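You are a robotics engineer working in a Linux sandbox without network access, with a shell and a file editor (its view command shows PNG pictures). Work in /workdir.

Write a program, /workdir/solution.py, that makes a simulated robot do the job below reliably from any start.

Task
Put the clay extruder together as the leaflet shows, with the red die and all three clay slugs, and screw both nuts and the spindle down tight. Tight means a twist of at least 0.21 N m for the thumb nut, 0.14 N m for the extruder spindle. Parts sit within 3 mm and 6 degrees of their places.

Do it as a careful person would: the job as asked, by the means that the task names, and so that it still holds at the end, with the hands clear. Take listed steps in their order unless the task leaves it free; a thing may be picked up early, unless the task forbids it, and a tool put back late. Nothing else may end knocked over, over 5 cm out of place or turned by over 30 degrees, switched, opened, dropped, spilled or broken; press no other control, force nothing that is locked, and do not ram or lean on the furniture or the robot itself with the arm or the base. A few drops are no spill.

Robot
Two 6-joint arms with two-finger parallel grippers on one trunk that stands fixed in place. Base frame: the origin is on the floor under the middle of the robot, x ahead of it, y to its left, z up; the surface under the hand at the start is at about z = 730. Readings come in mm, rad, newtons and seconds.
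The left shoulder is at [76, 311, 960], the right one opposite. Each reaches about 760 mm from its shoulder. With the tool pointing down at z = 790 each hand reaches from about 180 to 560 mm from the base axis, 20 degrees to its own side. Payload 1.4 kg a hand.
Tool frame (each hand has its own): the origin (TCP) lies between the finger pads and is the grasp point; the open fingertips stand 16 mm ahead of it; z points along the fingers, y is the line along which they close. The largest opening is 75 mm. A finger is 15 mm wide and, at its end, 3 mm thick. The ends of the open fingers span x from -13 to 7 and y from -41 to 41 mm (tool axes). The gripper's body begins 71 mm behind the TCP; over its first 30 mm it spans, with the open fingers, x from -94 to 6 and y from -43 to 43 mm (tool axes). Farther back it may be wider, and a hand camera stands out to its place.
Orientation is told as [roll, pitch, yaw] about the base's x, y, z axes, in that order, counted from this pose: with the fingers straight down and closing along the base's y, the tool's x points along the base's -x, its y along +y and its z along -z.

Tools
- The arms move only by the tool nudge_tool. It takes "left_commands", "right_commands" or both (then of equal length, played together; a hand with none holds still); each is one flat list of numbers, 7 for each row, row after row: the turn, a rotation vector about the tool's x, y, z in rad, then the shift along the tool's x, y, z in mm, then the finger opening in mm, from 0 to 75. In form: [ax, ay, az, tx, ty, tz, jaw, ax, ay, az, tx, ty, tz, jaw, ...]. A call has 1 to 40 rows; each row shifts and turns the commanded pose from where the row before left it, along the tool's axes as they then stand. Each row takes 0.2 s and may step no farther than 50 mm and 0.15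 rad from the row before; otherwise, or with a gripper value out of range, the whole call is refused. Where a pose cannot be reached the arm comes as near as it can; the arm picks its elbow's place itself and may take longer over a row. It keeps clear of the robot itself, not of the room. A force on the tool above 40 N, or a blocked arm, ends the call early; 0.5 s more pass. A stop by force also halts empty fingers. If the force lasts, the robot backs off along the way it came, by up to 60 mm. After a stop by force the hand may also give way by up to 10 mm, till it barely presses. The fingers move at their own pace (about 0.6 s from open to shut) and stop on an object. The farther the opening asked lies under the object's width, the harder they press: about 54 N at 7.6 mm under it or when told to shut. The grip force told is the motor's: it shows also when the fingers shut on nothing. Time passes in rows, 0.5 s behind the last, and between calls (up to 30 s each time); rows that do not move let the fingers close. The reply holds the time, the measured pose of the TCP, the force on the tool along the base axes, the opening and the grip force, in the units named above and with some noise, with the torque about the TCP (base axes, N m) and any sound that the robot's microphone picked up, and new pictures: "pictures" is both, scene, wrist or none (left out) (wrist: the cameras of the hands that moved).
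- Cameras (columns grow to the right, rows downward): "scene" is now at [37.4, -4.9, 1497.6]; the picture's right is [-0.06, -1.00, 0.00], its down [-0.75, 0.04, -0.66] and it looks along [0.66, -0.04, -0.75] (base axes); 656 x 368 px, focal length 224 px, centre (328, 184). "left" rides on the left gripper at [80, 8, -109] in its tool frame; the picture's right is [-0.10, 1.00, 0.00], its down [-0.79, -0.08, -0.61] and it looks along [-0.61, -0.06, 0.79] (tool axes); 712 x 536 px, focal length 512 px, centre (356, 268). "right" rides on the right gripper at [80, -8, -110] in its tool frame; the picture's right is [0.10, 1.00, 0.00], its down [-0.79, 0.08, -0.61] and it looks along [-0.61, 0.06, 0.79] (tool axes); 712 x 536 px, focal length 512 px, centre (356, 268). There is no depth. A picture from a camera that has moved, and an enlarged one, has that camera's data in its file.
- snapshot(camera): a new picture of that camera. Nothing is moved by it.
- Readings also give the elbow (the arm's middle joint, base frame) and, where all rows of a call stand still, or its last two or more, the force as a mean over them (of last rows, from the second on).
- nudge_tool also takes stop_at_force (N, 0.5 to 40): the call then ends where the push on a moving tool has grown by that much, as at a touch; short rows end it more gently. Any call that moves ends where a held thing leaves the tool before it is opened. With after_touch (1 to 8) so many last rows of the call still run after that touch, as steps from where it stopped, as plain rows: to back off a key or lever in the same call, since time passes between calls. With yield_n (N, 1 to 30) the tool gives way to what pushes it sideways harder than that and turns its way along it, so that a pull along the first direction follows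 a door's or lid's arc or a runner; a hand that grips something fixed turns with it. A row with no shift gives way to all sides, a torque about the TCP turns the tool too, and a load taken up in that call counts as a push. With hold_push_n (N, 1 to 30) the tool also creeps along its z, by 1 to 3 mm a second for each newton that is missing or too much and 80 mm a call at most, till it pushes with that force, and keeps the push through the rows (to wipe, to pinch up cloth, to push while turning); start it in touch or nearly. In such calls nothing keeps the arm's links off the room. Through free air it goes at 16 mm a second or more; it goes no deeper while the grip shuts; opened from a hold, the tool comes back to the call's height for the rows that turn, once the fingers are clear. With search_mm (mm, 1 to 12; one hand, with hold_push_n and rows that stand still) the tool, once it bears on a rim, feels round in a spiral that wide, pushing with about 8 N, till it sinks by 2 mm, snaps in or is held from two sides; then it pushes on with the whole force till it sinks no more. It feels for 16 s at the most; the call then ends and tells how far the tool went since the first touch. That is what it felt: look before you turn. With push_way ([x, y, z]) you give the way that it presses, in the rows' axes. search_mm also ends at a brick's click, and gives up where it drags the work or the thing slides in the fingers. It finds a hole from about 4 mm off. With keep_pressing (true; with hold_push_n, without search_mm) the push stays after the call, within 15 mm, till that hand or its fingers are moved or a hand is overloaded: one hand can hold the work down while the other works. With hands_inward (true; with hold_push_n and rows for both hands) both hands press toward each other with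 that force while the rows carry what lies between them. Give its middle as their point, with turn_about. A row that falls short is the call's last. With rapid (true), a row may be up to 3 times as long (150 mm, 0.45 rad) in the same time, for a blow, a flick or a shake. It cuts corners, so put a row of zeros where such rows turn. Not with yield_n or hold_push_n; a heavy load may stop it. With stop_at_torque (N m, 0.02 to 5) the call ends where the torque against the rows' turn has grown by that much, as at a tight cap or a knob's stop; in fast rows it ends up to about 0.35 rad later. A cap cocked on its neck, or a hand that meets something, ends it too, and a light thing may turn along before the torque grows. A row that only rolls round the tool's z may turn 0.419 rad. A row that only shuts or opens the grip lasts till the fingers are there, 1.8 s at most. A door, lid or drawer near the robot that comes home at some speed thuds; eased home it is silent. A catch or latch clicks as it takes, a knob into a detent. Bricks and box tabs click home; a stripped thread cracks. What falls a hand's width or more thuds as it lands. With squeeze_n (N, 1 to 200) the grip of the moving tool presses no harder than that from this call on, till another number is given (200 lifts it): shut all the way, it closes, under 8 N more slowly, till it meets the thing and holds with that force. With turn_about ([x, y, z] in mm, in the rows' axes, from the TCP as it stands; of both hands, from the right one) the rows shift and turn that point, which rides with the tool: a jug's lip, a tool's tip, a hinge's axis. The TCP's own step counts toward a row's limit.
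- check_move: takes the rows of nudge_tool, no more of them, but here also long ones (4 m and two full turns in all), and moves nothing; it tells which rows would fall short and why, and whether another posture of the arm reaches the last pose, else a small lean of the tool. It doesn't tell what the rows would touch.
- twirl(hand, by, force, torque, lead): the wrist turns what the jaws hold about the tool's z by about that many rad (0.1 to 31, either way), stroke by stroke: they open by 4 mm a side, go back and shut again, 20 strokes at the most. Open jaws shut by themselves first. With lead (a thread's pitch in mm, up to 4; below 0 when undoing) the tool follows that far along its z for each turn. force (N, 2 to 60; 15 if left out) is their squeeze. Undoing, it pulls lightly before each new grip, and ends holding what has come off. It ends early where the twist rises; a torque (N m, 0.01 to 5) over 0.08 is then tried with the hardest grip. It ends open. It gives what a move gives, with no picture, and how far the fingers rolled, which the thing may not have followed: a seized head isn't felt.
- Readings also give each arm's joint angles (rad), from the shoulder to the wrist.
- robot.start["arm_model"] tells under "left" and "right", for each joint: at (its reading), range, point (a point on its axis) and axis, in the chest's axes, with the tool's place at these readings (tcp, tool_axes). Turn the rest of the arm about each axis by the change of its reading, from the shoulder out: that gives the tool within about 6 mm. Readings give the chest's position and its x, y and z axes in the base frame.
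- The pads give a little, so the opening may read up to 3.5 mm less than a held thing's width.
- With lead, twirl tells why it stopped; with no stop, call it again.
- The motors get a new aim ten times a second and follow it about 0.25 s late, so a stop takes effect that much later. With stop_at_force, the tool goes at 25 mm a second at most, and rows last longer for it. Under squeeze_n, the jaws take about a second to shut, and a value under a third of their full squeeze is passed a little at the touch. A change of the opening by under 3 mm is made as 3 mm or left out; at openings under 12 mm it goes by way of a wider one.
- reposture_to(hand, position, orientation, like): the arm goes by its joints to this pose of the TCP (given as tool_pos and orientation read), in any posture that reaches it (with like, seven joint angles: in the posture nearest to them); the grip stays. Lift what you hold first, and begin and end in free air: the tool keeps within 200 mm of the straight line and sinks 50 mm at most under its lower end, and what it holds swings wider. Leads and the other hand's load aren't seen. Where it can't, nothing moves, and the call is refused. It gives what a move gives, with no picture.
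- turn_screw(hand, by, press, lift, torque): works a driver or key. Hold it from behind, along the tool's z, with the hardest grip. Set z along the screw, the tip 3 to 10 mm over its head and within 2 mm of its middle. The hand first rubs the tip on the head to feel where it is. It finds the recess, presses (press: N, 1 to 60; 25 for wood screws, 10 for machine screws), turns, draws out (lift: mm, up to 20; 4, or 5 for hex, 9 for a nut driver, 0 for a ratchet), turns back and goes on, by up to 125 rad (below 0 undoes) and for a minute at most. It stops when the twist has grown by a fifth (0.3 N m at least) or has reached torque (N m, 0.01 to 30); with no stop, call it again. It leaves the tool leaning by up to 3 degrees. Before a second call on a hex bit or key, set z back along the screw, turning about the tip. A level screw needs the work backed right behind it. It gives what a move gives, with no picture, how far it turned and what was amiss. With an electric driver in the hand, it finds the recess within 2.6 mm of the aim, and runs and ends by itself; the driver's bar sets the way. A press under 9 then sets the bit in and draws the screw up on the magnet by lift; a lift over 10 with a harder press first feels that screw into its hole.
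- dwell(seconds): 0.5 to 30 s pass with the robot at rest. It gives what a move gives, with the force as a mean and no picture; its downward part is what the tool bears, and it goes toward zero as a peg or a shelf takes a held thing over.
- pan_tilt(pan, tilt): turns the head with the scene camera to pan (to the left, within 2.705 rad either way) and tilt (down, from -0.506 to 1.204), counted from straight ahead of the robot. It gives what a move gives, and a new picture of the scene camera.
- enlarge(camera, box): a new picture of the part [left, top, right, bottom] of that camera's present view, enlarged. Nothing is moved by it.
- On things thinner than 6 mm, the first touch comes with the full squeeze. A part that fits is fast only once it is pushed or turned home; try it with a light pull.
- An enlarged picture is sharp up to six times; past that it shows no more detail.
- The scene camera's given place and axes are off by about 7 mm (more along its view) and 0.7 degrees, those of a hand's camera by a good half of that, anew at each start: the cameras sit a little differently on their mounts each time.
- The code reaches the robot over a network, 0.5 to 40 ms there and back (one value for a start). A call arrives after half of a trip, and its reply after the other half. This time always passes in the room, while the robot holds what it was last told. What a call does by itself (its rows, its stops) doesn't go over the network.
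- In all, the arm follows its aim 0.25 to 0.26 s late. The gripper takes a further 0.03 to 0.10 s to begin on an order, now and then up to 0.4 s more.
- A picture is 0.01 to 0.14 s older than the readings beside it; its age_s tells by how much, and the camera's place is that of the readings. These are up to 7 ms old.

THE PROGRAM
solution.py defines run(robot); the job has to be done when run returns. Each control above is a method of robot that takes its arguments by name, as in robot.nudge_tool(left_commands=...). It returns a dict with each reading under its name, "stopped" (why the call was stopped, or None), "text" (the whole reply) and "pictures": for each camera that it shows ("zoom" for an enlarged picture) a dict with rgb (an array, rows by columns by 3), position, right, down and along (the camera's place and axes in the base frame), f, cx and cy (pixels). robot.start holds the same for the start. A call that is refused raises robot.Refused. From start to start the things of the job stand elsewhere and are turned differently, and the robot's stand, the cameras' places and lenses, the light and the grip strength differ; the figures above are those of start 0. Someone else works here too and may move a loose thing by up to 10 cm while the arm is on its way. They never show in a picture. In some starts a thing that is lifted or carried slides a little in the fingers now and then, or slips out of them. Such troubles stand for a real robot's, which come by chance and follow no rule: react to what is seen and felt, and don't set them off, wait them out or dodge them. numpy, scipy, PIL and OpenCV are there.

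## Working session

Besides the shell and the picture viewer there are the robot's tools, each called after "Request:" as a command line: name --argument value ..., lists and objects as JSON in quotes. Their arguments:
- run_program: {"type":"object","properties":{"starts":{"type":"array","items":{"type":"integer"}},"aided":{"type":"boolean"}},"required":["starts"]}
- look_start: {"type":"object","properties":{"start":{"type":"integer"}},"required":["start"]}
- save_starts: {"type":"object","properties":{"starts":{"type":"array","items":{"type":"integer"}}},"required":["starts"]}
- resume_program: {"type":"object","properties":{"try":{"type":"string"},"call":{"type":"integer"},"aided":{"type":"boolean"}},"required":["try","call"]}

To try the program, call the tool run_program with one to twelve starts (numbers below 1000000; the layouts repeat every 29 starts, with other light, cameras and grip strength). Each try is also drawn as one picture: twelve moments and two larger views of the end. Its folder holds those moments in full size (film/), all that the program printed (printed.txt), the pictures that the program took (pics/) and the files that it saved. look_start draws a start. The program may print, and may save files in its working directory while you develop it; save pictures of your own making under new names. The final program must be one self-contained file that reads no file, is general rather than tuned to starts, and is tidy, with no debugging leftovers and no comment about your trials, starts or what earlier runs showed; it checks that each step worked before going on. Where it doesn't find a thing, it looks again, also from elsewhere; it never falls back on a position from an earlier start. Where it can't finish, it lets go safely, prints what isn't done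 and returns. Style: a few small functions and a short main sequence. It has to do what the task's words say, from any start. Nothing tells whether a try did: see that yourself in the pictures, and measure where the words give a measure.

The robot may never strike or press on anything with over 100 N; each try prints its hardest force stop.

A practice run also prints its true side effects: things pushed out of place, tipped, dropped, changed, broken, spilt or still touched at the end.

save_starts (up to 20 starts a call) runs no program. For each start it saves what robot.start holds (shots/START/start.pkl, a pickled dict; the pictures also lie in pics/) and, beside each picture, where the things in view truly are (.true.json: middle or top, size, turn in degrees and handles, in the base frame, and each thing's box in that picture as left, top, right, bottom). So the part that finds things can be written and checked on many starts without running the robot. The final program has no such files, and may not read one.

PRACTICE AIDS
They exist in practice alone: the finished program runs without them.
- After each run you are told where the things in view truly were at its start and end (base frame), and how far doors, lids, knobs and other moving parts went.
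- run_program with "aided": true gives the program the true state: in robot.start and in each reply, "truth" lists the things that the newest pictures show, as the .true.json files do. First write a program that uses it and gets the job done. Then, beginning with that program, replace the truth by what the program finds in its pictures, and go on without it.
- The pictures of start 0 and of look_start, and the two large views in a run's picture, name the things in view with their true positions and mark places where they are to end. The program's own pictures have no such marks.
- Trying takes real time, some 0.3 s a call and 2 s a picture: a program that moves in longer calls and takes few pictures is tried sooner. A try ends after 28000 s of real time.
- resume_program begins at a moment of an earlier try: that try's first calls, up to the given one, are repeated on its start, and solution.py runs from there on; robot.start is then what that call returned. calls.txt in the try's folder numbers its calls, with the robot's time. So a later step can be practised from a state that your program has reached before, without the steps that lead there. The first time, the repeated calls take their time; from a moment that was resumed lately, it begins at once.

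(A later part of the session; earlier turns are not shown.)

```bash
cd /workdir; wc -l src/*.py; cat src/arm.py
```

```text
  266 src/arm.py
  113 src/calib.py
  280 src/geom.py
  383 src/job.py
   51 src/kin.py
   73 src/main.py
  132 src/plan.py
  117 src/screw.py
  330 src/survey.py
  199 src/vision.py
 1944 total
from kin import *
from vision import *


# ---------------------------------------------------------------- the robot and what it knows of the room

OPEN = 75.0
TRAVEL = np.array([450.0, 450, 350, 220, 220, 130])  # about how far the hand moves for a rad of each joint


class World:
    """The robot's newest readings and the things around it."""

    def __init__(self, robot):
        self.robot, self.readings = robot, robot.start
        self.things, self.mirages = [Thing("table", pose((600, 0, TABLE_Z)))], []
        self.rng = np.random.default_rng(0)
        self.head, self.arms = Head(self), [Arm(self, "left", 1), Arm(self, "right", -1)]

    def call(self, control, **arguments):
        reply = getattr(self.robot, control)(**arguments)
        if "left_tool_pos" in reply:
            self.readings = reply
        return reply

    def one(self, kind):
        return next(t for t in self.things if t.kind == kind)

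    def all_but(self, *things):
        return [t for t in self.things if t not in things]

    def robot_parts(self, without=None):
        return [part for arm in self.arms if arm is not without for part in arm.parts(arm.q)]

    def picture(self, camera, box):
        if box:
            return self.call("enlarge", camera=camera, box=box)["pictures"]["zoom"]
        return self.call("snapshot", camera=camera)["pictures"][camera]


def clearance(parts, things, count, enough=60.0):
    """The least gap between the parts (shapes, each with a stack of count poses) and the things."""
    gaps = np.full(count, enough)
    for shape, poses in parts:
        middles = apply(poses, shape.middle[None])[:, 0]
        for thing in things:
            near = np.flatnonzero(thing.distance(middles) - shape.radius < np.where(gaps < -5, -np.inf, gaps))
            if len(near):
                centres, radii = shape.balls
                distance = thing.shape.distance(apply(inv(thing.pose) @ poses[near], centres))
                gaps[near] = np.minimum(gaps[near], (distance - radii).min(1))
    return gaps


class Head:
    """The scene camera."""
    ERRORS = np.r_[7, 7, 9, np.full(3, 0.7 * DEG)]
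    BERTH = 20.0

    def __init__(self, world):
        self.world, self.errors, self.lens = world, np.zeros(6), world.readings["pictures"]["scene"]

    def camera_at(self, told, errors):
        return told @ motion(errors * self.ERRORS)

    def sight(self):
        return Sight(self.lens, self.camera_at(told_pose(self.lens), self.errors), self.world.robot_parts(), self.BERTH)

    def view(self, points=None, margin=10):
        """A picture of everything, or a close one of some points."""
        picture = self.world.picture("scene", points is not None and self.sight().box(points, margin))
        return View(picture, self, told_pose(picture), self.world.robot_parts())

    def mosaic(self, points):
        """One sharp picture of a wide area, pieced together from enlargements."""
        self.lens = self.world.picture("scene", None)
        sight = self.sight()
        tile, (low, high) = sight.size // 4, np.reshape(sight.box(points, 0), (2, 2))
        counts = -((low - high) // tile)
        corner = np.clip((low + high - counts * tile) // 2, 0, sight.size - counts * tile)
        boxes = [corner + tile * [[i, j], [i + 1, j + 1]] for j in range(counts[1]) for i in range(counts[0])]
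        pictures = [self.world.picture("scene", box.ravel().tolist()) for box in boxes]
        tiles = [exposed_like(p["rgb"], self.lens["rgb"][top:bottom, left:right]) for p, ((left, top), (right, bottom)) in zip(pictures, boxes)]
        picture = dict(pictures[0], rgb=np.vstack([np.hstack(row) for row in np.split(np.array(tiles), counts[1])]))
        return View(picture, self, told_pose(picture), self.world.robot_parts())


class Arm:
    """One arm. Its poses are true ones: the errors of its base, joints and hand are allowed for."""
    ERRORS = np.r_[4, 4, 4, np.array([0.7, 1, 0.7, 1, 1, 1, 2, 2, 3]) * DEG, 2, 2, 2, np.full(3, DEG)]
    BERTH = 0.1

    def __init__(self, world, name, side):
        self.world, self.name, self.side, self.errors, self.load = world, name, side, np.zeros(18), None
        self.lens, self.jaw, self.aim = world.readings["pictures"][name], min(self.opening, OPEN), self.told
        self.mount = inv(self.told) @ told_pose(self.lens)

    @property
    def other(self):
        return next(arm for arm in self.world.arms if arm is not self)

    @property
    def held(self):
        return self.load.at(self.tool @ self.load.pose)

    def reading(self, what):
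        return np.array(self.world.readings[f"{self.name}_{what}"], float)

    @property
    def opening(self):
        return float(self.reading("opening"))

    @property
    def told(self):
        return pose(self.reading("tool_pos"), Rotation.from_euler("xyz", self.reading("orientation")).as_matrix() @ DOWN)

    @property
    def q(self):
        return joints_for(self.side, self.told)

    @property
    def tool(self):
        return self.links_at(self.q)[3]

    @property
    def aimed(self):
        return self.links_at(joints_for(self.side, self.aim))[3]

    def corrections(self, errors=None):
        e = (self.errors if errors is None else errors) * self.ERRORS
        return motion(e[..., :6], shoulder(self.side)), e[..., 6:12], motion(e[..., 12:])

    def links_at(self, q, errors=None):
        base, offsets, tip = self.corrections(errors)
        upper, fore, wrist, tool = links(self.side, q + offsets)
        return base @ upper, base @ fore, base @ wrist, base @ tool @ tip

    def joints(self, tool):
        base, offsets, tip = self.corrections()
        return joints_for(self.side, inv(base) @ tool @ inv(tip)) - offsets

    def camera_at(self, q, errors=None):
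        return self.links_at(q, errors)[3] @ self.mount

    def parts(self, q):
        *limbs, tool = self.links_at(q)
        return [Thing("robot", T, shape) for shape, T in [*zip((UPPER_ARM, FOREARM, WRIST), limbs), *hand_parts(tool, self.opening)]]

    def sight(self, q):
        return Sight(self.lens, self.camera_at(q), self.parts(q) + self.world.robot_parts(without=self))

    def view(self, points=None, margin=10):
        """A picture of everything, or a close one of some points."""
        picture = self.world.picture(self.name, points is not None and self.sight(self.q).box(points, margin))
        return View(picture, self, self.q, self.world.robot_parts())

    def clearance(self, q, opening=None, load=None, ignore=(), enough=60.0):
        """For a stack of joint angles: the least gap to the things and to the rest of the robot."""
        upper, fore, wrist, tool = self.links_at(q)
        hand = hand_parts(tool, self.opening if opening is None else opening) + ([(load.shape, tool @ load.pose)] if load else [])
        things = [TRUNK] + self.world.all_but(*ignore)
        if self.other not in ignore:
            things += self.other.parts(self.other.q) + ([self.other.held] if self.other.load else [])
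        own = [(shape, inv(upper) @ T) for shape, T in hand]
        return np.minimum(clearance(hand + [(WRIST, wrist), (FOREARM, fore)], things, len(q), enough),
                          clearance(own, [Thing("robot", np.eye(4), UPPER_ARM)], len(q), enough))

    def play(self, rows, **options):
        """Plays rows of shifts and turns. Tells why they were cut short, if they were."""
        commands = np.insert(rows, 6, self.jaw, axis=1).ravel().tolist()
        reply = self.world.call("nudge_tool", **{f"{self.name}_commands": commands}, **options)
        if self.load and (self.opening < 12 or "left the tool" in reply["text"]):
            kind, self.load, self.aim = self.load.kind, None, self.told
            raise Trouble(f"the {kind} slipped out of the fingers")
        return reply["stopped"] or "out of reach" in reply["text"] and "out of reach"

    def drive(self, path, touching=False, **stops):
        """Plays one row for each of these joint angles. Tells whether none of the stops came first.

        A free hand counts from where it stands, which takes up the sag of the joints; one that touches
        something counts from its last aim, so that its push doesn't pile up."""
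        aims = np.r_[[self.aim if touching else self.told], links(self.side, np.asarray(path))[3]]
        while norm(gap(*aims[:2])[3:]) > 0.149:
            aims = np.insert(aims, 1, between(*aims[:2], 0.5), axis=0)
        steps = inv(aims[:-1]) @ aims[1:]
        rows = np.c_[rotvec(steps[:, :3, :3]), steps[:, :3, 3]]
        for first in range(0, len(rows), 40):
            if why := self.play(rows[first:first + 40], **stops):
                self.aim = self.told
                if not stops:
                    raise Trouble(f"the {self.name} arm was stopped: {why}")
                return False
        self.aim = aims[-1]
        return True

    def glide(self, target, pace=12.0, touching=False):
        """Goes straight to the target, by pace mm a row."""
        start = self.aimed if touching else self.tool
        step = gap(start, target)
        count = int(max(norm(step[:3]), 200 * norm(step[3:])) / pace) + 1
        path = self.joints(between(start, target, np.arange(1, count + 1) / count))
        if joint_room(path).min() < -0.02:
            raise Trouble("the hand can't get there")
        self.drive(path, touching)

    def settle(self, target, within=1.0):
        """Takes up what the soft joints have left of a move."""
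        for _ in range(3):
            miss = gap(self.tool, target)
            if max(norm(miss[:3]), 70 * norm(miss[3:])) < within:
                break
            self.glide(target)

    def set_jaw(self, opening, **options):
        self.jaw = float(np.clip(opening, 0, OPEN))
        self.play(np.zeros((1, 6)), **options)

    def route(self, goal, margin):
        """Corners of a way to these joint angles that keeps the margin, as far as the room allows."""
        ends = np.array([self.q, goal])
        end_gaps = self.clearance(ends, load=self.load) - 1

        def advance(a, b):
            """How far the straight way from a to b is free, and whether it is so all along."""
            q = np.linspace(a, b, int(norm((b - a) * TRAVEL) / 12) + 2)
            wanted = np.minimum((end_gaps + 0.1 * norm((q[:, None] - ends) * TRAVEL)).min(1), margin - 1)
            blocked = np.flatnonzero(self.clearance(q[1:], load=self.load, enough=margin) < wanted[1:])
            return (q[max(blocked[0] - 2, 0)], False) if len(blocked) else (b, True)

        def grow(tree, toward):
            branch = min(tree, key=lambda branch: norm((branch[-1] - toward) * TRAVEL))
            reached, whole = advance(branch[-1], toward)
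            tree.append(branch + [reached])
            return whole

        rng, count, trees = self.world.rng, 500, ([[ends[0]]], [[ends[1]]])
        bases = self.links_at(np.linspace(*ends, 5)[rng.choice([0, 0, 1, 2, 3, 4, 4], count)])[3]
        moves = rng.normal([-40, 0, 90], [60, 50, 60], (count, 3)) * rng.uniform(0.2, 1.5, (count, 1))
        vias = self.joints(pose(moves) @ bases @ pose(axes=rot(rng.normal(size=(count, 3)) * 0.2)))
        for turn_, via in enumerate([goal, *vias[joint_room(vias) > 0.05]]):
            grow(trees[turn_ % 2], via)
            if grow(trees[1 - turn_ % 2], trees[turn_ % 2][-1][-1]):
                corners, rest = [ends[0]], trees[0][-1][1:-1] + trees[1][-1][::-1]
                while rest:
                    far = next((i for i in range(len(rest) - 1, 0, -1) if advance(corners[-1], rest[i])[1]), 0)
                    corners, rest = corners + [rest[far]], rest[far + 1:]
                return corners
        if margin < 8:
            raise Trouble("there is no free way for the arm")
        return self.route(goal, margin / 2)

    def travel(self, goal, margin=20.0):
        """Goes round the things to these joint angles."""
        corners, path = self.route(goal, margin), []
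        for a, b in zip(corners, corners[1:]):
            tools = links(self.side, np.linspace(a, b, 11))[3]
            steps = gap(tools[:-1], tools[1:])
            count = int(10 * max(norm(steps[:, :3]).max() / 30, norm(steps[:, 3:]).max() / 0.12)) + 1
            path += [*np.linspace(a, b, count + 1)[1:], b]
        self.drive(path)

    def park(self):
        """Goes up and aside, out of the way of the head's view and of the other arm."""
        place = (270, 425 * self.side, 1000)
        if norm(self.tool[:3, 3] - place) > 20:
            self.travel(self.joints(turn(Z, 30 * DEG * self.side, place) @ pose(axes=DOWN)))
```

```bash
cd /workdir; cat src/screw.py src/main.py
```

```text
from job import *


# ---------------------------------------------------------------- screwing a part down

Thread = collections.namedtuple("Thread", "lead length torque")  # mm a turn, mm from first bite to tight, N m to stop at
THREADS = {"nut": Thread(1.25, 7.5, 0.4), "spindle": Thread(2.0, 12.5, 0.3)}
STROKE_GAP = 13  # how much wider than the knob the fingers open between strokes


class Arc:
    """The hand's way round a knob, with the arm's errors along it."""

    def __init__(self, arm, part, pitch, yaws, entry):
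        self.arm, self.part, self.pitch, self.yaws, self.entry = arm, part, pitch, yaws, entry
        self.errors = np.zeros((3, 6))

    def errors_at(self):
        """The error at each heading, from those at the two ends and the middle."""
        return np.column_stack([np.interp(np.linspace(0, 2, len(self.yaws)), range(3), column) for column in self.errors.T])

    def tools(self, index=slice(None), drop=0.0):
        place = shifted(self.part.pose, -drop * Z)
        return (motion(self.errors_at(), place[:3, 3]) @ place @ grip_poses(self.part.kind, self.pitch, self.yaws))[index]

    @property
    def here(self):
        return np.argmin(norm(gap(self.tools(), self.arm.tool)[:, 3:]))

    def sweep(self, end, drop=0.0, stride=2, **options):
        index = np.linspace(self.here, end, abs(end - self.here) // stride + 2).round().astype(int)[1:]
        return self.arm.drive(self.arm.joints(self.tools(index, drop)), touching=True, **options)

    def error_here(self):
        """Looks at the arm's error at this posture, and at how far down the part has come."""
        world, part = self.arm.world, self.part
        view = self.arm.view(np.r_[part.points, near_points(mounted(world), part.pose[:3, 3], 90)])
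        if not anchor(world, view, part, part.middle):
            view.move(inv(motion(self.errors_at()[self.here], part.pose[:3, 3])))
        found = fit([view], [part], spread_of([0.7, 0.7, 1.5], [1, 1, 20 * (part.kind == "spindle")]), world.all_but(part))
        log('  knob', round(found.score, 2), gap(part.pose, found.move @ part.pose) / [1, 1, 1, DEG, DEG, DEG], round(part.pose[2, 3] - world.one('stand').pose[2, 3], 1), true_off(world, part.kind, part.pose))
        if found.score > 0.5:
            part.pose = shifted(part.pose, 0.5 * (apply(found.move, part.middle) - part.middle)[2] * Z)
        return gap(part.pose, self.arm.camera_at(self.arm.q) @ inv(view.pose) @ part.pose)


def free_headings(arm, part, tools, end, room):
    """The longest run of the tool poses round a part that stay within reach and clear till it is down at its end."""
    opening, free = GRIPS[part.kind].width + STROKE_GAP, np.ones(len(tools), bool)
    for drop in np.zeros(3), end[:3, 3] - part.pose[:3, 3]:
        low = shifted(tools, drop)
        q = arm.joints(low)
        free &= joint_room(q) > room
        free[free] = arm.clearance(q[free], opening, ignore=[part, arm.other], enough=10) > 2
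        free[free] = clearance([(PALM, low[free]), (CAMERA, low[free])], arm.world.things, free.sum(), 12) > 10
    return max(np.split(np.flatnonzero(free), np.flatnonzero(np.diff(np.flatnonzero(free)) > 1) + 1), key=len)


def longest_arc(world, part, end):
    """The arm, pitch and range of headings (clockwise) that give the longest stroke. A stretched arm counts for less."""
    best = 0, None
    for (room, worth), arm, pitch in itertools.product(((0.22, 1), (0.1, 0.5)), world.arms, np.arange(20, 81, 10) * DEG):
        yaws = heading(part.middle - shoulder(arm.side)) - heading(part.pose[:3, 0]) + np.arange(128, -129, -4) * DEG
        tools = part.pose @ grip_poses(part.kind, pitch, yaws)
        run = free_headings(arm, part, tools, end, room)
        length = worth * (len(run) - pitch * 3)
        if length > max(best[0], 4):
            merit, back = ways_out(arm, tools[run], GRIPS[part.kind].width + STROKE_GAP, 30, [arm.other])
            if merit.any():
                best = length, Arc(arm, part, pitch, yaws[run], (merit.argmax(), back[merit.argmax()]))
    if not best[1]:
        raise Trouble(f"no hand can turn the {part.kind}")
    return best[1]


def screw_down(world, part, step):
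    """Turns a part that sits on its thread, stroke by stroke, until it is tight."""
    thread = THREADS[part.kind]
    end = world.one("stand").pose @ pose((step.x, 0, step.z - thread.length))
    arc = longest_arc(world, part, end)
    arm, last, opening, (entry, back) = arc.arm, len(arc.yaws) - 1, GRIPS[part.kind].width + STROKE_GAP, arc.entry
    log('ARC', arm.name, arc.pitch / DEG, last * 4, arc.entry)
    arm.other.park()
    arm.set_jaw(opening)
    arm.travel(arm.joints(backed(arc.tools(entry), back)))
    arc.errors[:] = arc.error_here()
    arm.glide(arc.tools(entry), 6)
    for station in (2, 1):
        arc.sweep(station * last // 2)
        arc.errors[station] = arc.error_here()
    stops = 0
    for stroke in range(int(1.5 * thread.length / thread.lead * 90 / last) + 6):
        arc.sweep(0)
        change = arc.error_here() - arc.errors[0]
        arc.errors += change * (0.5 if stroke else np.eye(3, 1))
        log('  errors', arc.errors[:, :3].ravel())
        arm.glide(arc.tools(0))
        arm.set_jaw(0, squeeze_n=200 if stops else 22)
        if arm.opening < GRIPS[part.kind].width - 10:
            world.things.remove(part)
            raise Trouble(f"the {part.kind} isn't on its thread")
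        whole = arc.sweep(last, drop=1.5, stride=1 if stops else 2, stop_at_torque=thread.torque if stops else 0.2)
        turned = arc.yaws[0] - arc.yaws[arc.here]
        arm.set_jaw(opening)
        part.pose = shifted(part.pose, -thread.lead * turned / (2 * np.pi) * Z)
        log('  STROKE', stroke, whole, turned / DEG)
        stops = 0 if whole else stops + 1
        if stops > 2 and turned < 15 * DEG:
            break
    arc.sweep(entry)
    arm.glide(backed(arm.tool, back), 6)
    score, seen = sight_part(arm, part)
    if score > 0.4:
        part.pose = shifted(part.pose, (seen - part.pose)[2, 3] * Z)
    if stops < 3 or offset(part.kind, end, part.pose)[1] > 1.8:
        raise Trouble(f"the {part.kind} doesn't come tight")
    part.pose = twin(part.kind, end, part.pose)
from screw import *


# ---------------------------------------------------------------- the job

class Step(collections.namedtuple("Step", "name kind x z depth fall")):
    """A part is let go with its foot at x and z in the stand's axes, depth under the rim of its seat; a slug then falls."""

    @property
    def hover(self):
        return self.depth + 7


STEPS = [
    Step("red die", "die", 0, 53, 4, 0),
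    Step("barrel", "barrel", 0, 57, 10, 0),
    Step("first slug", "slug", 0, 133, 8, 66),
    Step("second slug", "slug", 0, 133, 8, 44),
    Step("third slug", "slug", 0, 133, 8, 22),
    Step("piston", "piston", 0, 133, 8, 0),
    Step("yoke", "yoke", 0, 160, 24, 0),
    Step("first nut", "nut", POST_X, 181.5, 2.5, 0),
    Step("second nut", "nut", -POST_X, 181.5, 2.5, 0),
    Step("spindle", "spindle", 0, 169, 11, 0),
]


def do_step(world, step):
    """Mounts the step's part, unless it is on the stand already, and screws it down if it has a thread."""
    if len(mounted(world)) <= STEPS.index(step) + 1:
        mount(world, step)
        checkpoint(world, 'mounted')
    else:
        survey(world)
    if step.kind in THREADS:
        screw_down(world, mounted(world)[-1], step)


def persist(world, action, *arguments, tries=8):
    """Does something; when it goes wrong, clears the hands and starts over."""
    for attempt in range(tries):
        try:
            for arm in world.arms if attempt else ():
                withdraw(arm)
            return action(world, *arguments)
        except (Trouble, world.robot.Refused) as trouble:
            last = trouble
            log('TROUBLE', trouble); print(world.robot.n, str(trouble)[:100])
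    raise Trouble(str(last))


def clear_hands(world):
    for arm in world.arms:
        arm.park()


def run(robot, world=None, first=0):
    todo = STEPS[first:]
    try:
        if not world:
            world = World(robot)
            persist(world, prepare)
        while todo:
            checkpoint(world, todo[0].name)
            persist(world, do_step, todo[0])
            todo.pop(0)
    except Trouble as trouble:
        print(f"Not done: {', '.join(step.name for step in todo)} ({trouble}).")
    try:
        persist(world, clear_hands)
    except Trouble as trouble:
        print(f"The hands aren't clear ({trouble}).")
    world.head.view(mounted(world)[0].points); print(report(world))
```

```bash
cd /workdir; cat src/job.py
```

```text
from plan import *


# ---------------------------------------------------------------- taking, carrying and putting down

def apart(A, B):
    """How far two poses are apart, in mm and in degrees."""
    step = gap(A, B)
    return np.array([norm(step[:3]), norm(step[3:]) / DEG])


def fit_load(views, held, tool, others):
    """How well the pictures show a load, and where. It may have slid or swivelled between the pads."""
    pad, axes, found = (tool @ PAD)[:3, 3], tool[:3, :3] @ rot(-34 * DEG * Y), []  # z: the hand camera's line of sight
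    contacts = pad + np.outer([-1, 1], axes[:, 1]) * (GRIPS[held.kind].width / 2 - 2)
    for slide, swivel in (2, 0), (6, 0), (6, -20), (6, 20), (6, -45), (6, 45):
        start = held.at(motion(np.r_[0, 0, 0, swivel * DEG * axes[:, 1]], pad) @ held.pose)
        spread = spread_of([slide, 2, slide] if len(views) > 1 else [slide, 0.8, 2], [0.7, 1.4 * slide, 0.7], axes)
        result = fit(views, [start], spread, others, pivot=pad, edges_of=functools.partial(visible_edges, bevels=BEVELS))
        seen = start.at(result.move @ start.pose)
        doubt = 0.08 * (slide > 2) + 0.03 * max(seen.distance(contacts).max(), 0)
        found.append(((result.score - 0.3 - doubt) * result.length ** 0.5, result.score, seen.pose))
        if found[0][1] > 0.8:
            break
    return max(found, key=lambda f: f[0])[1:]


def see_load(arm, view):
    """Corrects where the load sits in the fingers. Tells whether it shows there."""
    score, seen = fit_load([view], arm.held, arm.tool, arm.world.things)
    log('  load', round(score, 2), gap(arm.load.pose, inv(arm.tool) @ seen) / [1, 1, 1, DEG, DEG, DEG])
    if score > 0.35:
        arm.load.pose = inv(arm.tool) @ seen
    return score > 0.35


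def look_at(arm, part):
    """Corrects a loose part's pose by a close picture."""
    world = arm.world
    score, seen = close_fit(world, arm.view(part.points, 25), part)
    if score < (0.65 if part.kind == "piston" else 0.42):  # white things are easily taken for the piston
        world.things.remove(part)
        world.mirages.append(part)
        raise Trouble(f"the {part.kind} isn't where it was")
    part.pose = twin(part.kind, seen, part.pose)


def inspect(world, part):
    """Sends a hand to where its camera has a good view of a loose part."""
    choices = [(arm, q) for arm in world.arms for q in viewpoints(arm, part.middle, 170, 280, 30, 500, steepest=-0.6)[:20]]
    if choices:
        arm, q = max(choices, key=lambda c: visible_edges(c[0].sight(c[1]), [part], world.all_but(part))[2].sum())
        arm.other.park()
        arm.set_jaw(OPEN)
        arm.travel(q, margin=30)
        look_at(arm, part)
        log('  inspected', versus(world, part))


def approach(arm, part, way):
    """Brings the open hand before a part and looks again. Tells whether all is as planned."""
    world, planned, opening = arm.world, part.at(part.pose), GRIPS[part.kind].width + 14
    arm.other.park()
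    arm.set_jaw(opening)
    arm.travel(arm.joints(backed(part.pose @ way.grip, way.back)))
    if way.back > LOOK_FROM:
        arm.glide(backed(part.pose @ way.grip, LOOK_FROM), 10)
    look_at(arm, part)
    before = world.things
    update(world, known=[part])
    moved = set(world.things) - set(before)
    log('  seen', versus(world, part), 'shift', part.middle - planned.middle, apart(part.pose, planned.pose), 'moved', [t.kind for t in moved])
    if moved and not ways_out(arm, (planned.pose @ way.grip)[None], opening, LOOK_FROM, [part])[0][0]:
        return False
    return norm(part.middle - planned.middle) < 10 and apart(part.pose, planned.pose)[1] < 8


def pinched(T):
    """A part's pose in the tool's axes, once the pads have squared and centred it."""
    T = motion(np.r_[0, 0, 0, rotvec(swing(T[:3, 2], T[:3, 2] * [1, 0, 1]))], PAD[:3, 3]) @ T
    return shifted(T, -T[1, 3] * Y)


def grasp(arm, part, way):
    """Shuts the fingers on a part that they stand before, and lifts it."""
    grip, tool = GRIPS[part.kind], part.pose @ way.grip
    arm.glide(backed(tool, 12))
    arm.glide(tool, 4)
    arm.settle(tool)
    log('  miss', gap(arm.tool, tool)[:3])
    arm.set_jaw(0, squeeze_n=grip.squeeze)
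    if not -7 < arm.opening - grip.width < 3:
        raise Trouble(f"the fingers didn't close on the {part.kind}")
    arm.world.things.remove(part)
    arm.load = Thing(part.kind, pinched(inv(arm.tool) @ part.pose), resting=False)
    arm.glide(shifted(arm.tool, 30 * Z), 6)
    if not see_load(arm, arm.view(arm.held.points, 15)):
        raise Trouble(f"the {part.kind} isn't in the fingers as it should be")
    log('  held', versus(arm.world, arm.held))


def tool_for(arm, place, like):
    """The tool pose near the given one that holds the load at a place."""
    return twin(arm.load.kind, place, like @ arm.load.pose) @ inv(arm.load.pose)


def way_to(arm, place, hover):
    """The best way to put the load at a place, as it sits in the fingers now."""
    grips = turn(Z, spins(arm.load.kind)) @ inv(arm.load.pose)
    return best_ways(arm, arm.load.kind, shifted(place, 2 * Z), grips[None], arm.opening + 5, 30, [arm.other], hover - 2)[0]


def carry(arm, place, hover):
    """Carries the load to above a place, and watches for it sliding. Gives the way to put it there."""
    for _ in range(3):
        way, before = way_to(arm, place, hover), arm.load.pose
        if not way.merit:
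            raise Trouble(f"the {arm.load.kind} can't be put there with this grip")
        arm.travel(arm.joints(shifted(place @ way.grip, (hover + way.rise) * Z)))
        see_load(arm, arm.view(arm.held.points, 15))
        if (apart(before, arm.load.pose) < [5, 4]).all():
            break
    return way._replace(grip=inv(place) @ tool_for(arm, place, place @ way.grip))


def let_go(arm, back):
    """Opens the fingers and backs off. Gives the part that they held."""
    part, here = Thing(arm.load.kind, arm.held.pose), arm.tool
    arm.load = None
    arm.world.things.append(part)
    arm.set_jaw(arm.opening + 6)
    arm.glide(backed(here, back), 6)
    return part


def put_down(arm, rest):
    """Lays the load on the board."""
    way = carry(arm, rest, 15)
    arm.glide(shifted(rest @ way.grip, 15 * Z), 8)
    arm.glide(shifted(rest @ way.grip, -Z), 3)
    let_go(arm, way.back)


def fetch(world, kind, goal, hover):
    """Takes a part with a grip that lets it be put at the goal, if need be by way of another place. Gives the arm."""
    inspected = []
    for _ in range(8):
        parts = [t for t in world.things if t.kind == kind and t.resting]
        parts = list(filter(perched, parts)) or parts
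        if not parts:
            raise Trouble(f"the {kind} isn't to be found")
        choice, rest = choose([take for part in parts for take in takes(world, part)], goal, hover), None
        if choice.merit < 0.45 and (unsure := [part for part in parts if part not in inspected]):
            inspect(world, unsure[0])
            inspected.append(unsure[0])
            continue
        if choice.merit < 0.45:
            merit, *relay = max((choose_relay(world, part, goal, hover) for part in parts), key=lambda f: f[0])
            log('  relay', choice.merit, merit)
            choice, rest = relay if merit > choice.merit + 0.15 else (choice, None)
        if not choice.arm:
            raise Trouble(f"no hand can take the {kind}")
        log('FETCH', versus(world, choice.part), choice.arm.name, round(choice.merit, 2), choice.way.back, 'pitch', round(np.arctan2(-choice.way.grip[2, 0], -choice.way.grip[2, 2]) / DEG), 'roll', round(choice.way.grip[2, 1] / DEG), rest is not None and rest[:3, 3])
        inspected.append(choice.part)
        if approach(choice.arm, choice.part, choice.way):
            grasp(choice.arm, choice.part, choice.way)
            if rest is None:
                return choice.arm
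            put_down(choice.arm, rest)
            survey(world, [kind], looks=3)
    raise Trouble(f"the {kind} can't be got hold of")


def lay_down(arm):
    """Puts the load on the board; upright, unless it sits too badly in the fingers."""
    arm.other.park()
    for lean, height in itertools.product((0, 25, 90), (0, 8)):
        rests = shifted(free_rests(arm.world, arm.load.kind, lean=lean)[:25], height * Z)
        merits = [min(way_to(arm, rest, 15).merit, 1) for rest in rests]
        if any(merits):
            return put_down(arm, rests[np.argmax(merits)])
    raise Trouble(f"the {arm.load.kind} can't be laid down")


def withdraw(arm):
    """Gets a hand out from among the things, and its load onto the board."""
    def merit(path):
        gaps = arm.clearance(path, load=arm.load, enough=20)
        return gaps.min() + 0.3 * gaps[-1] + 100 * min(joint_room(path).min(), 0)

    if not arm.load and not arm.jaw:
        arm.set_jaw(arm.opening + 8)
    if arm.clearance(arm.q[None], load=arm.load, enough=20)[0] < 15:
        ways = [Z, -arm.tool[:3, 2], *(way for way in unit(arm.world.rng.normal(size=(80, 3))) if way[2] > 0)]
        paths = [arm.joints(shifted(arm.tool, np.outer(range(4, 41, 4), way))) for way in ways]
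        arm.drive(paths[np.argmax([merit(path) + 3 * way[2] for path, way in zip(paths, ways)])], stop_at_force=30)
    if arm.load:
        lay_down(arm)


# ---------------------------------------------------------------- mounting a part on the stand

JOINT_PLAY = np.array([0.3, 0.3, 0.4, 1.3, 1.1, 1.1]) * DEG  # how far the joints may stand from their corrected readings


def near_points(things, place, radius):
    points = np.concatenate([t.points for t in things])
    return points[norm(points - place) < radius]


def telling(sight, things, others, direction, place, radius):
    """How well the edges that a camera sees near a place show a shift in this direction."""
    points, tangents, weights = visible_edges(sight, things, others)
    across = unit(np.cross(tangents, points - sight.eye)) @ direction
    return (weights * across ** 2 * (norm(points - place) < radius)).sum()


def watch(arm, part, seat, depth):
    """Sends a free hand to where its camera best sees a part shift against its seat in the direction depth."""
    world, foot = arm.world, part.pose[:3, 3]
    group = [t for t in mounted(world) if t is not part]
    loose = standing(world.all_but(part, *group))
    if arm.jaw < OPEN:
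        arm.park()
        arm.set_jaw(OPEN)
    choices = np.r_[[arm.q], viewpoints(arm, (foot + seat) / 2, 200, 380, 35)]
    lines = arm.camera_at(choices)[:, :3, 3] - foot
    promise = 2 * norm(np.cross(unit(lines), depth)) - norm(lines) / 1000 - norm((choices - arm.q) * TRAVEL) / 3000

    def worth(i):
        sight = arm.sight(choices[i])
        seen = min(telling(sight, [part], group + loose, depth, foot, 60), telling(sight, group, loose + [part], depth, seat, 70))
        return promise[i] + np.log(min(seen, 60) + 0.1) + 0.3 * (i == 0)

    chosen = max([0, *np.argsort(-promise)[:120:3]], key=worth)
    log('  watch', len(choices), chosen, round(promise[chosen], 2), round(np.exp(worth(chosen) - promise[chosen])), lines[chosen])
    if chosen:
        arm.travel(choices[chosen], margin=30)


def anchor(world, view, part, place):
    """Corrects a hand camera's pose by the stand, leaving a part aside. Tells whether enough of the stand shows."""
    group = [t for t in mounted(world) if t is not part]
    sways = gap(pose(place), view.pose @ inv(view.owner.camera_at(view.stance + np.diag(JOINT_PLAY))) @ pose(place))
    prior = sways.T @ sways + spread_of(1.5, 0.3) ** 2
    found = fit([view], group, np.linalg.cholesky(prior), [part, *world.all_but(part, *group)], pivot=place)
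    doubt = np.linalg.eigvalsh(inv(found.firmness + inv(prior))[:3, :3]) ** 0.5
    log('  anchor', view.owner.name, round(found.score, 2), gap(pose(place), found.move @ pose(place)) / [1, 1, 1, DEG, DEG, DEG], doubt)
    if found.score < 0.45 or doubt[1] > 0.5:
        return False
    view.move(inv(found.move))
    return True


def match_depth(views, part, others):
    """Moves the first camera along its line of sight, till it sees the part where the second one does."""
    ray = unit(part.middle - views[0].eye)
    fits = [fit([view], [part], spread_of([0.7, 0.7, 5], 1, swing(Z, ray)), others) for view in views]
    if min(found.score for found in fits) > 0.55:
        first, second = (apply(found.move, part.middle) @ ray for found in fits)
        views[0].move(pose(ray * (second - first)))


def second_view(arm, first, part, seat):
    """Two pictures of a part at its seat from different sides, both tied to the stand; the first one is on offer."""
    world = arm.world
    views = [first] if anchor(world, first, part, seat) else []
    for _ in range(4):
        watch(arm.other, part, seat, unit(seat - (views or [first])[-1].eye))
        view = arm.other.view(np.r_[part.points, near_points(mounted(world), seat, 70)])
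        if anchor(world, view, part, seat):
            views.append(view)
        if len(views) == 2:
            return views
    raise Trouble("the stand isn't where it was")


def sight_load(arm, seat):
    """Where the load truly is against the stand."""
    world = arm.world
    view = arm.view(np.r_[arm.held.points, near_points(mounted(world), seat[:3, 3], 70)])
    see_load(arm, view)
    views = second_view(arm, view, arm.held, seat[:3, 3])
    return fuse(arm, view, views, seat)


def fuse(arm, view, views, seat):
    world = arm.world
    match_depth(views, arm.load.at(view.pose @ inv(arm.mount) @ arm.load.pose), world.things)
    tool = view.pose @ inv(arm.mount)
    score, seen = fit_load(views, arm.load.at(tool @ arm.load.pose), tool, world.things)
    log('  load2', round(score, 2), gap(arm.load.pose, inv(tool) @ seen) / [1, 1, 1, DEG, DEG, DEG], 'OFF', offset(arm.load.kind, seat, seen), true_off(world, arm.load.kind, seat))
    if score < 0.4:
        raise Trouble(f"the {arm.load.kind} isn't in the fingers as it should be")
    if view in views and (apart(arm.load.pose, inv(tool) @ seen) > [3, 4]).any():
        arm.load.pose = inv(tool) @ seen
    return seen


def sight_part(arm, part):
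    """How well a part on the stand shows at its pose, and where it truly is."""
    world, seat = arm.world, part.pose[:3, 3]
    views = second_view(arm, arm.view(np.r_[part.points, near_points(mounted(world), seat, 70)]), part, seat)
    match_depth(views, part, world.all_but(part))
    found = fit(views, [part], spread_of(1.5, [2, 2, 20 if part.kind == "spindle" else 1]), world.all_but(part))
    log('  part', round(found.score, 2), 'OFF', offset(part.kind, part.pose, found.move @ part.pose), true_off(world, part.kind, part.pose))
    return found.score, found.move @ part.pose


def offset(kind, seat, seen):
    """How far a part is beside its seat and over it (mm), and how far it is turned from it (degrees)."""
    step = gap(twin(kind, seat, seen), seen)
    return np.array([norm(step[:2]), step[2], norm(step[3:]) / DEG])


def line_up(arm, seat, hover):
    """Gets the load right over its seat. Gives the tool pose at which it will sit there."""
    for _ in range(3):
        seen = sight_load(arm, seat)
        tool = twin(arm.load.kind, seat, seen) @ inv(seen) @ arm.tool
        if (offset(arm.load.kind, seat, seen)[::2] < [3, 2]).all():
            break
        if not ways_out(arm, shifted(tool, 2 * Z)[None], arm.opening + 5, 30, [arm.other])[0][0]:
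            raise Trouble(f"the {arm.load.kind} has slid too far in the fingers")
        arm.glide(shifted(tool, hover * Z), 4)
    return tool


def lower(arm, tool, step, feeling):
    """Lowers the load into its seat. Where it is caught on the rim, it stops, or feels round for the way in."""
    def height():
        log('  lower', gap(tool, arm.tool) / [1, 1, 1, DEG, DEG, DEG], arm.reading("wrist_force"))
        return gap(tool, arm.tool)[2]

    for attempt in range(4):
        if attempt == 0 or norm(gap(tool, arm.tool)[:2]) > 0.7:
            arm.glide(shifted(tool, (step.depth + 2) * Z), 2)
            height()
    arm.glide(shifted(tool, (step.depth - 6) * Z), 1.5)
    if height() > step.depth - 1.5 and feeling:
        arm.play(np.zeros((2, 6)), hold_push_n=5, search_mm=3, push_way=(-arm.told[2, :3]).tolist())
        arm.aim = arm.told
    if height() < step.depth - 1.5 and step.depth > 6:
        arm.glide(shifted(arm.aimed, (-(0 if step.fall else 3) - gap(tool, arm.aimed)[2]) * Z), 2, touching=True)
    arm.glide(shifted(arm.aimed, np.clip(height() - gap(tool, arm.aimed)[2] - 1.5, 0, 5) * Z), touching=True)


def insert(arm, seat, step):
    """Puts the hovering load into its seat."""
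    for attempt in range(5):
        tool = line_up(arm, seat, step.hover)
        lower(arm, tool, step, feeling=attempt > 0 and not step.fall)
        off = offset(step.kind, seat, sight_load(arm, seat))
        if (off < [2, min(step.depth - 1.2, 3), 3.5]).all():
            return
        arm.glide(shifted(arm.aimed, (step.hover - gap(tool, arm.aimed)[2]) * Z), 3, touching=True)
    raise Trouble(f"the {step.kind} doesn't go into its place")


def mount(world, step):
    """Takes a part and puts it in its place on the stand."""
    def seat():
        return world.one("stand").pose @ pose((step.x, 0, step.z))

    survey(world, [step.kind], looks=0 if any(t.kind == step.kind and t.resting for t in world.things) else 8)
    arm = fetch(world, step.kind, seat(), step.hover)
    checkpoint(world, 'taken')
    planned = seat()
    way = carry(arm, planned, step.hover)
    update(world)
    if (apart(planned, seat()) > [4, 3]).any():
        raise Trouble("the stand has been moved")
    arm.glide(shifted(seat() @ way.grip, step.hover * Z), 8)
    insert(arm, seat(), step)
    part = let_go(arm, way.back)
    part.pose, part.resting = twin(step.kind, seat(), part.pose), False
    score, seen = sight_part(arm, part)
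    if step.fall and score < 0.65:
        part.pose = shifted(part.pose, -step.fall * Z)
    elif step.fall or score < 0.4 or (offset(step.kind, seat(), seen) > [2, 1.8, 4]).any():
        part.resting = True
        part.pose = close_fit(world, arm.view(part.points, 25), part)[1]
        raise Trouble(f"the {step.kind} doesn't sit in its place")
```

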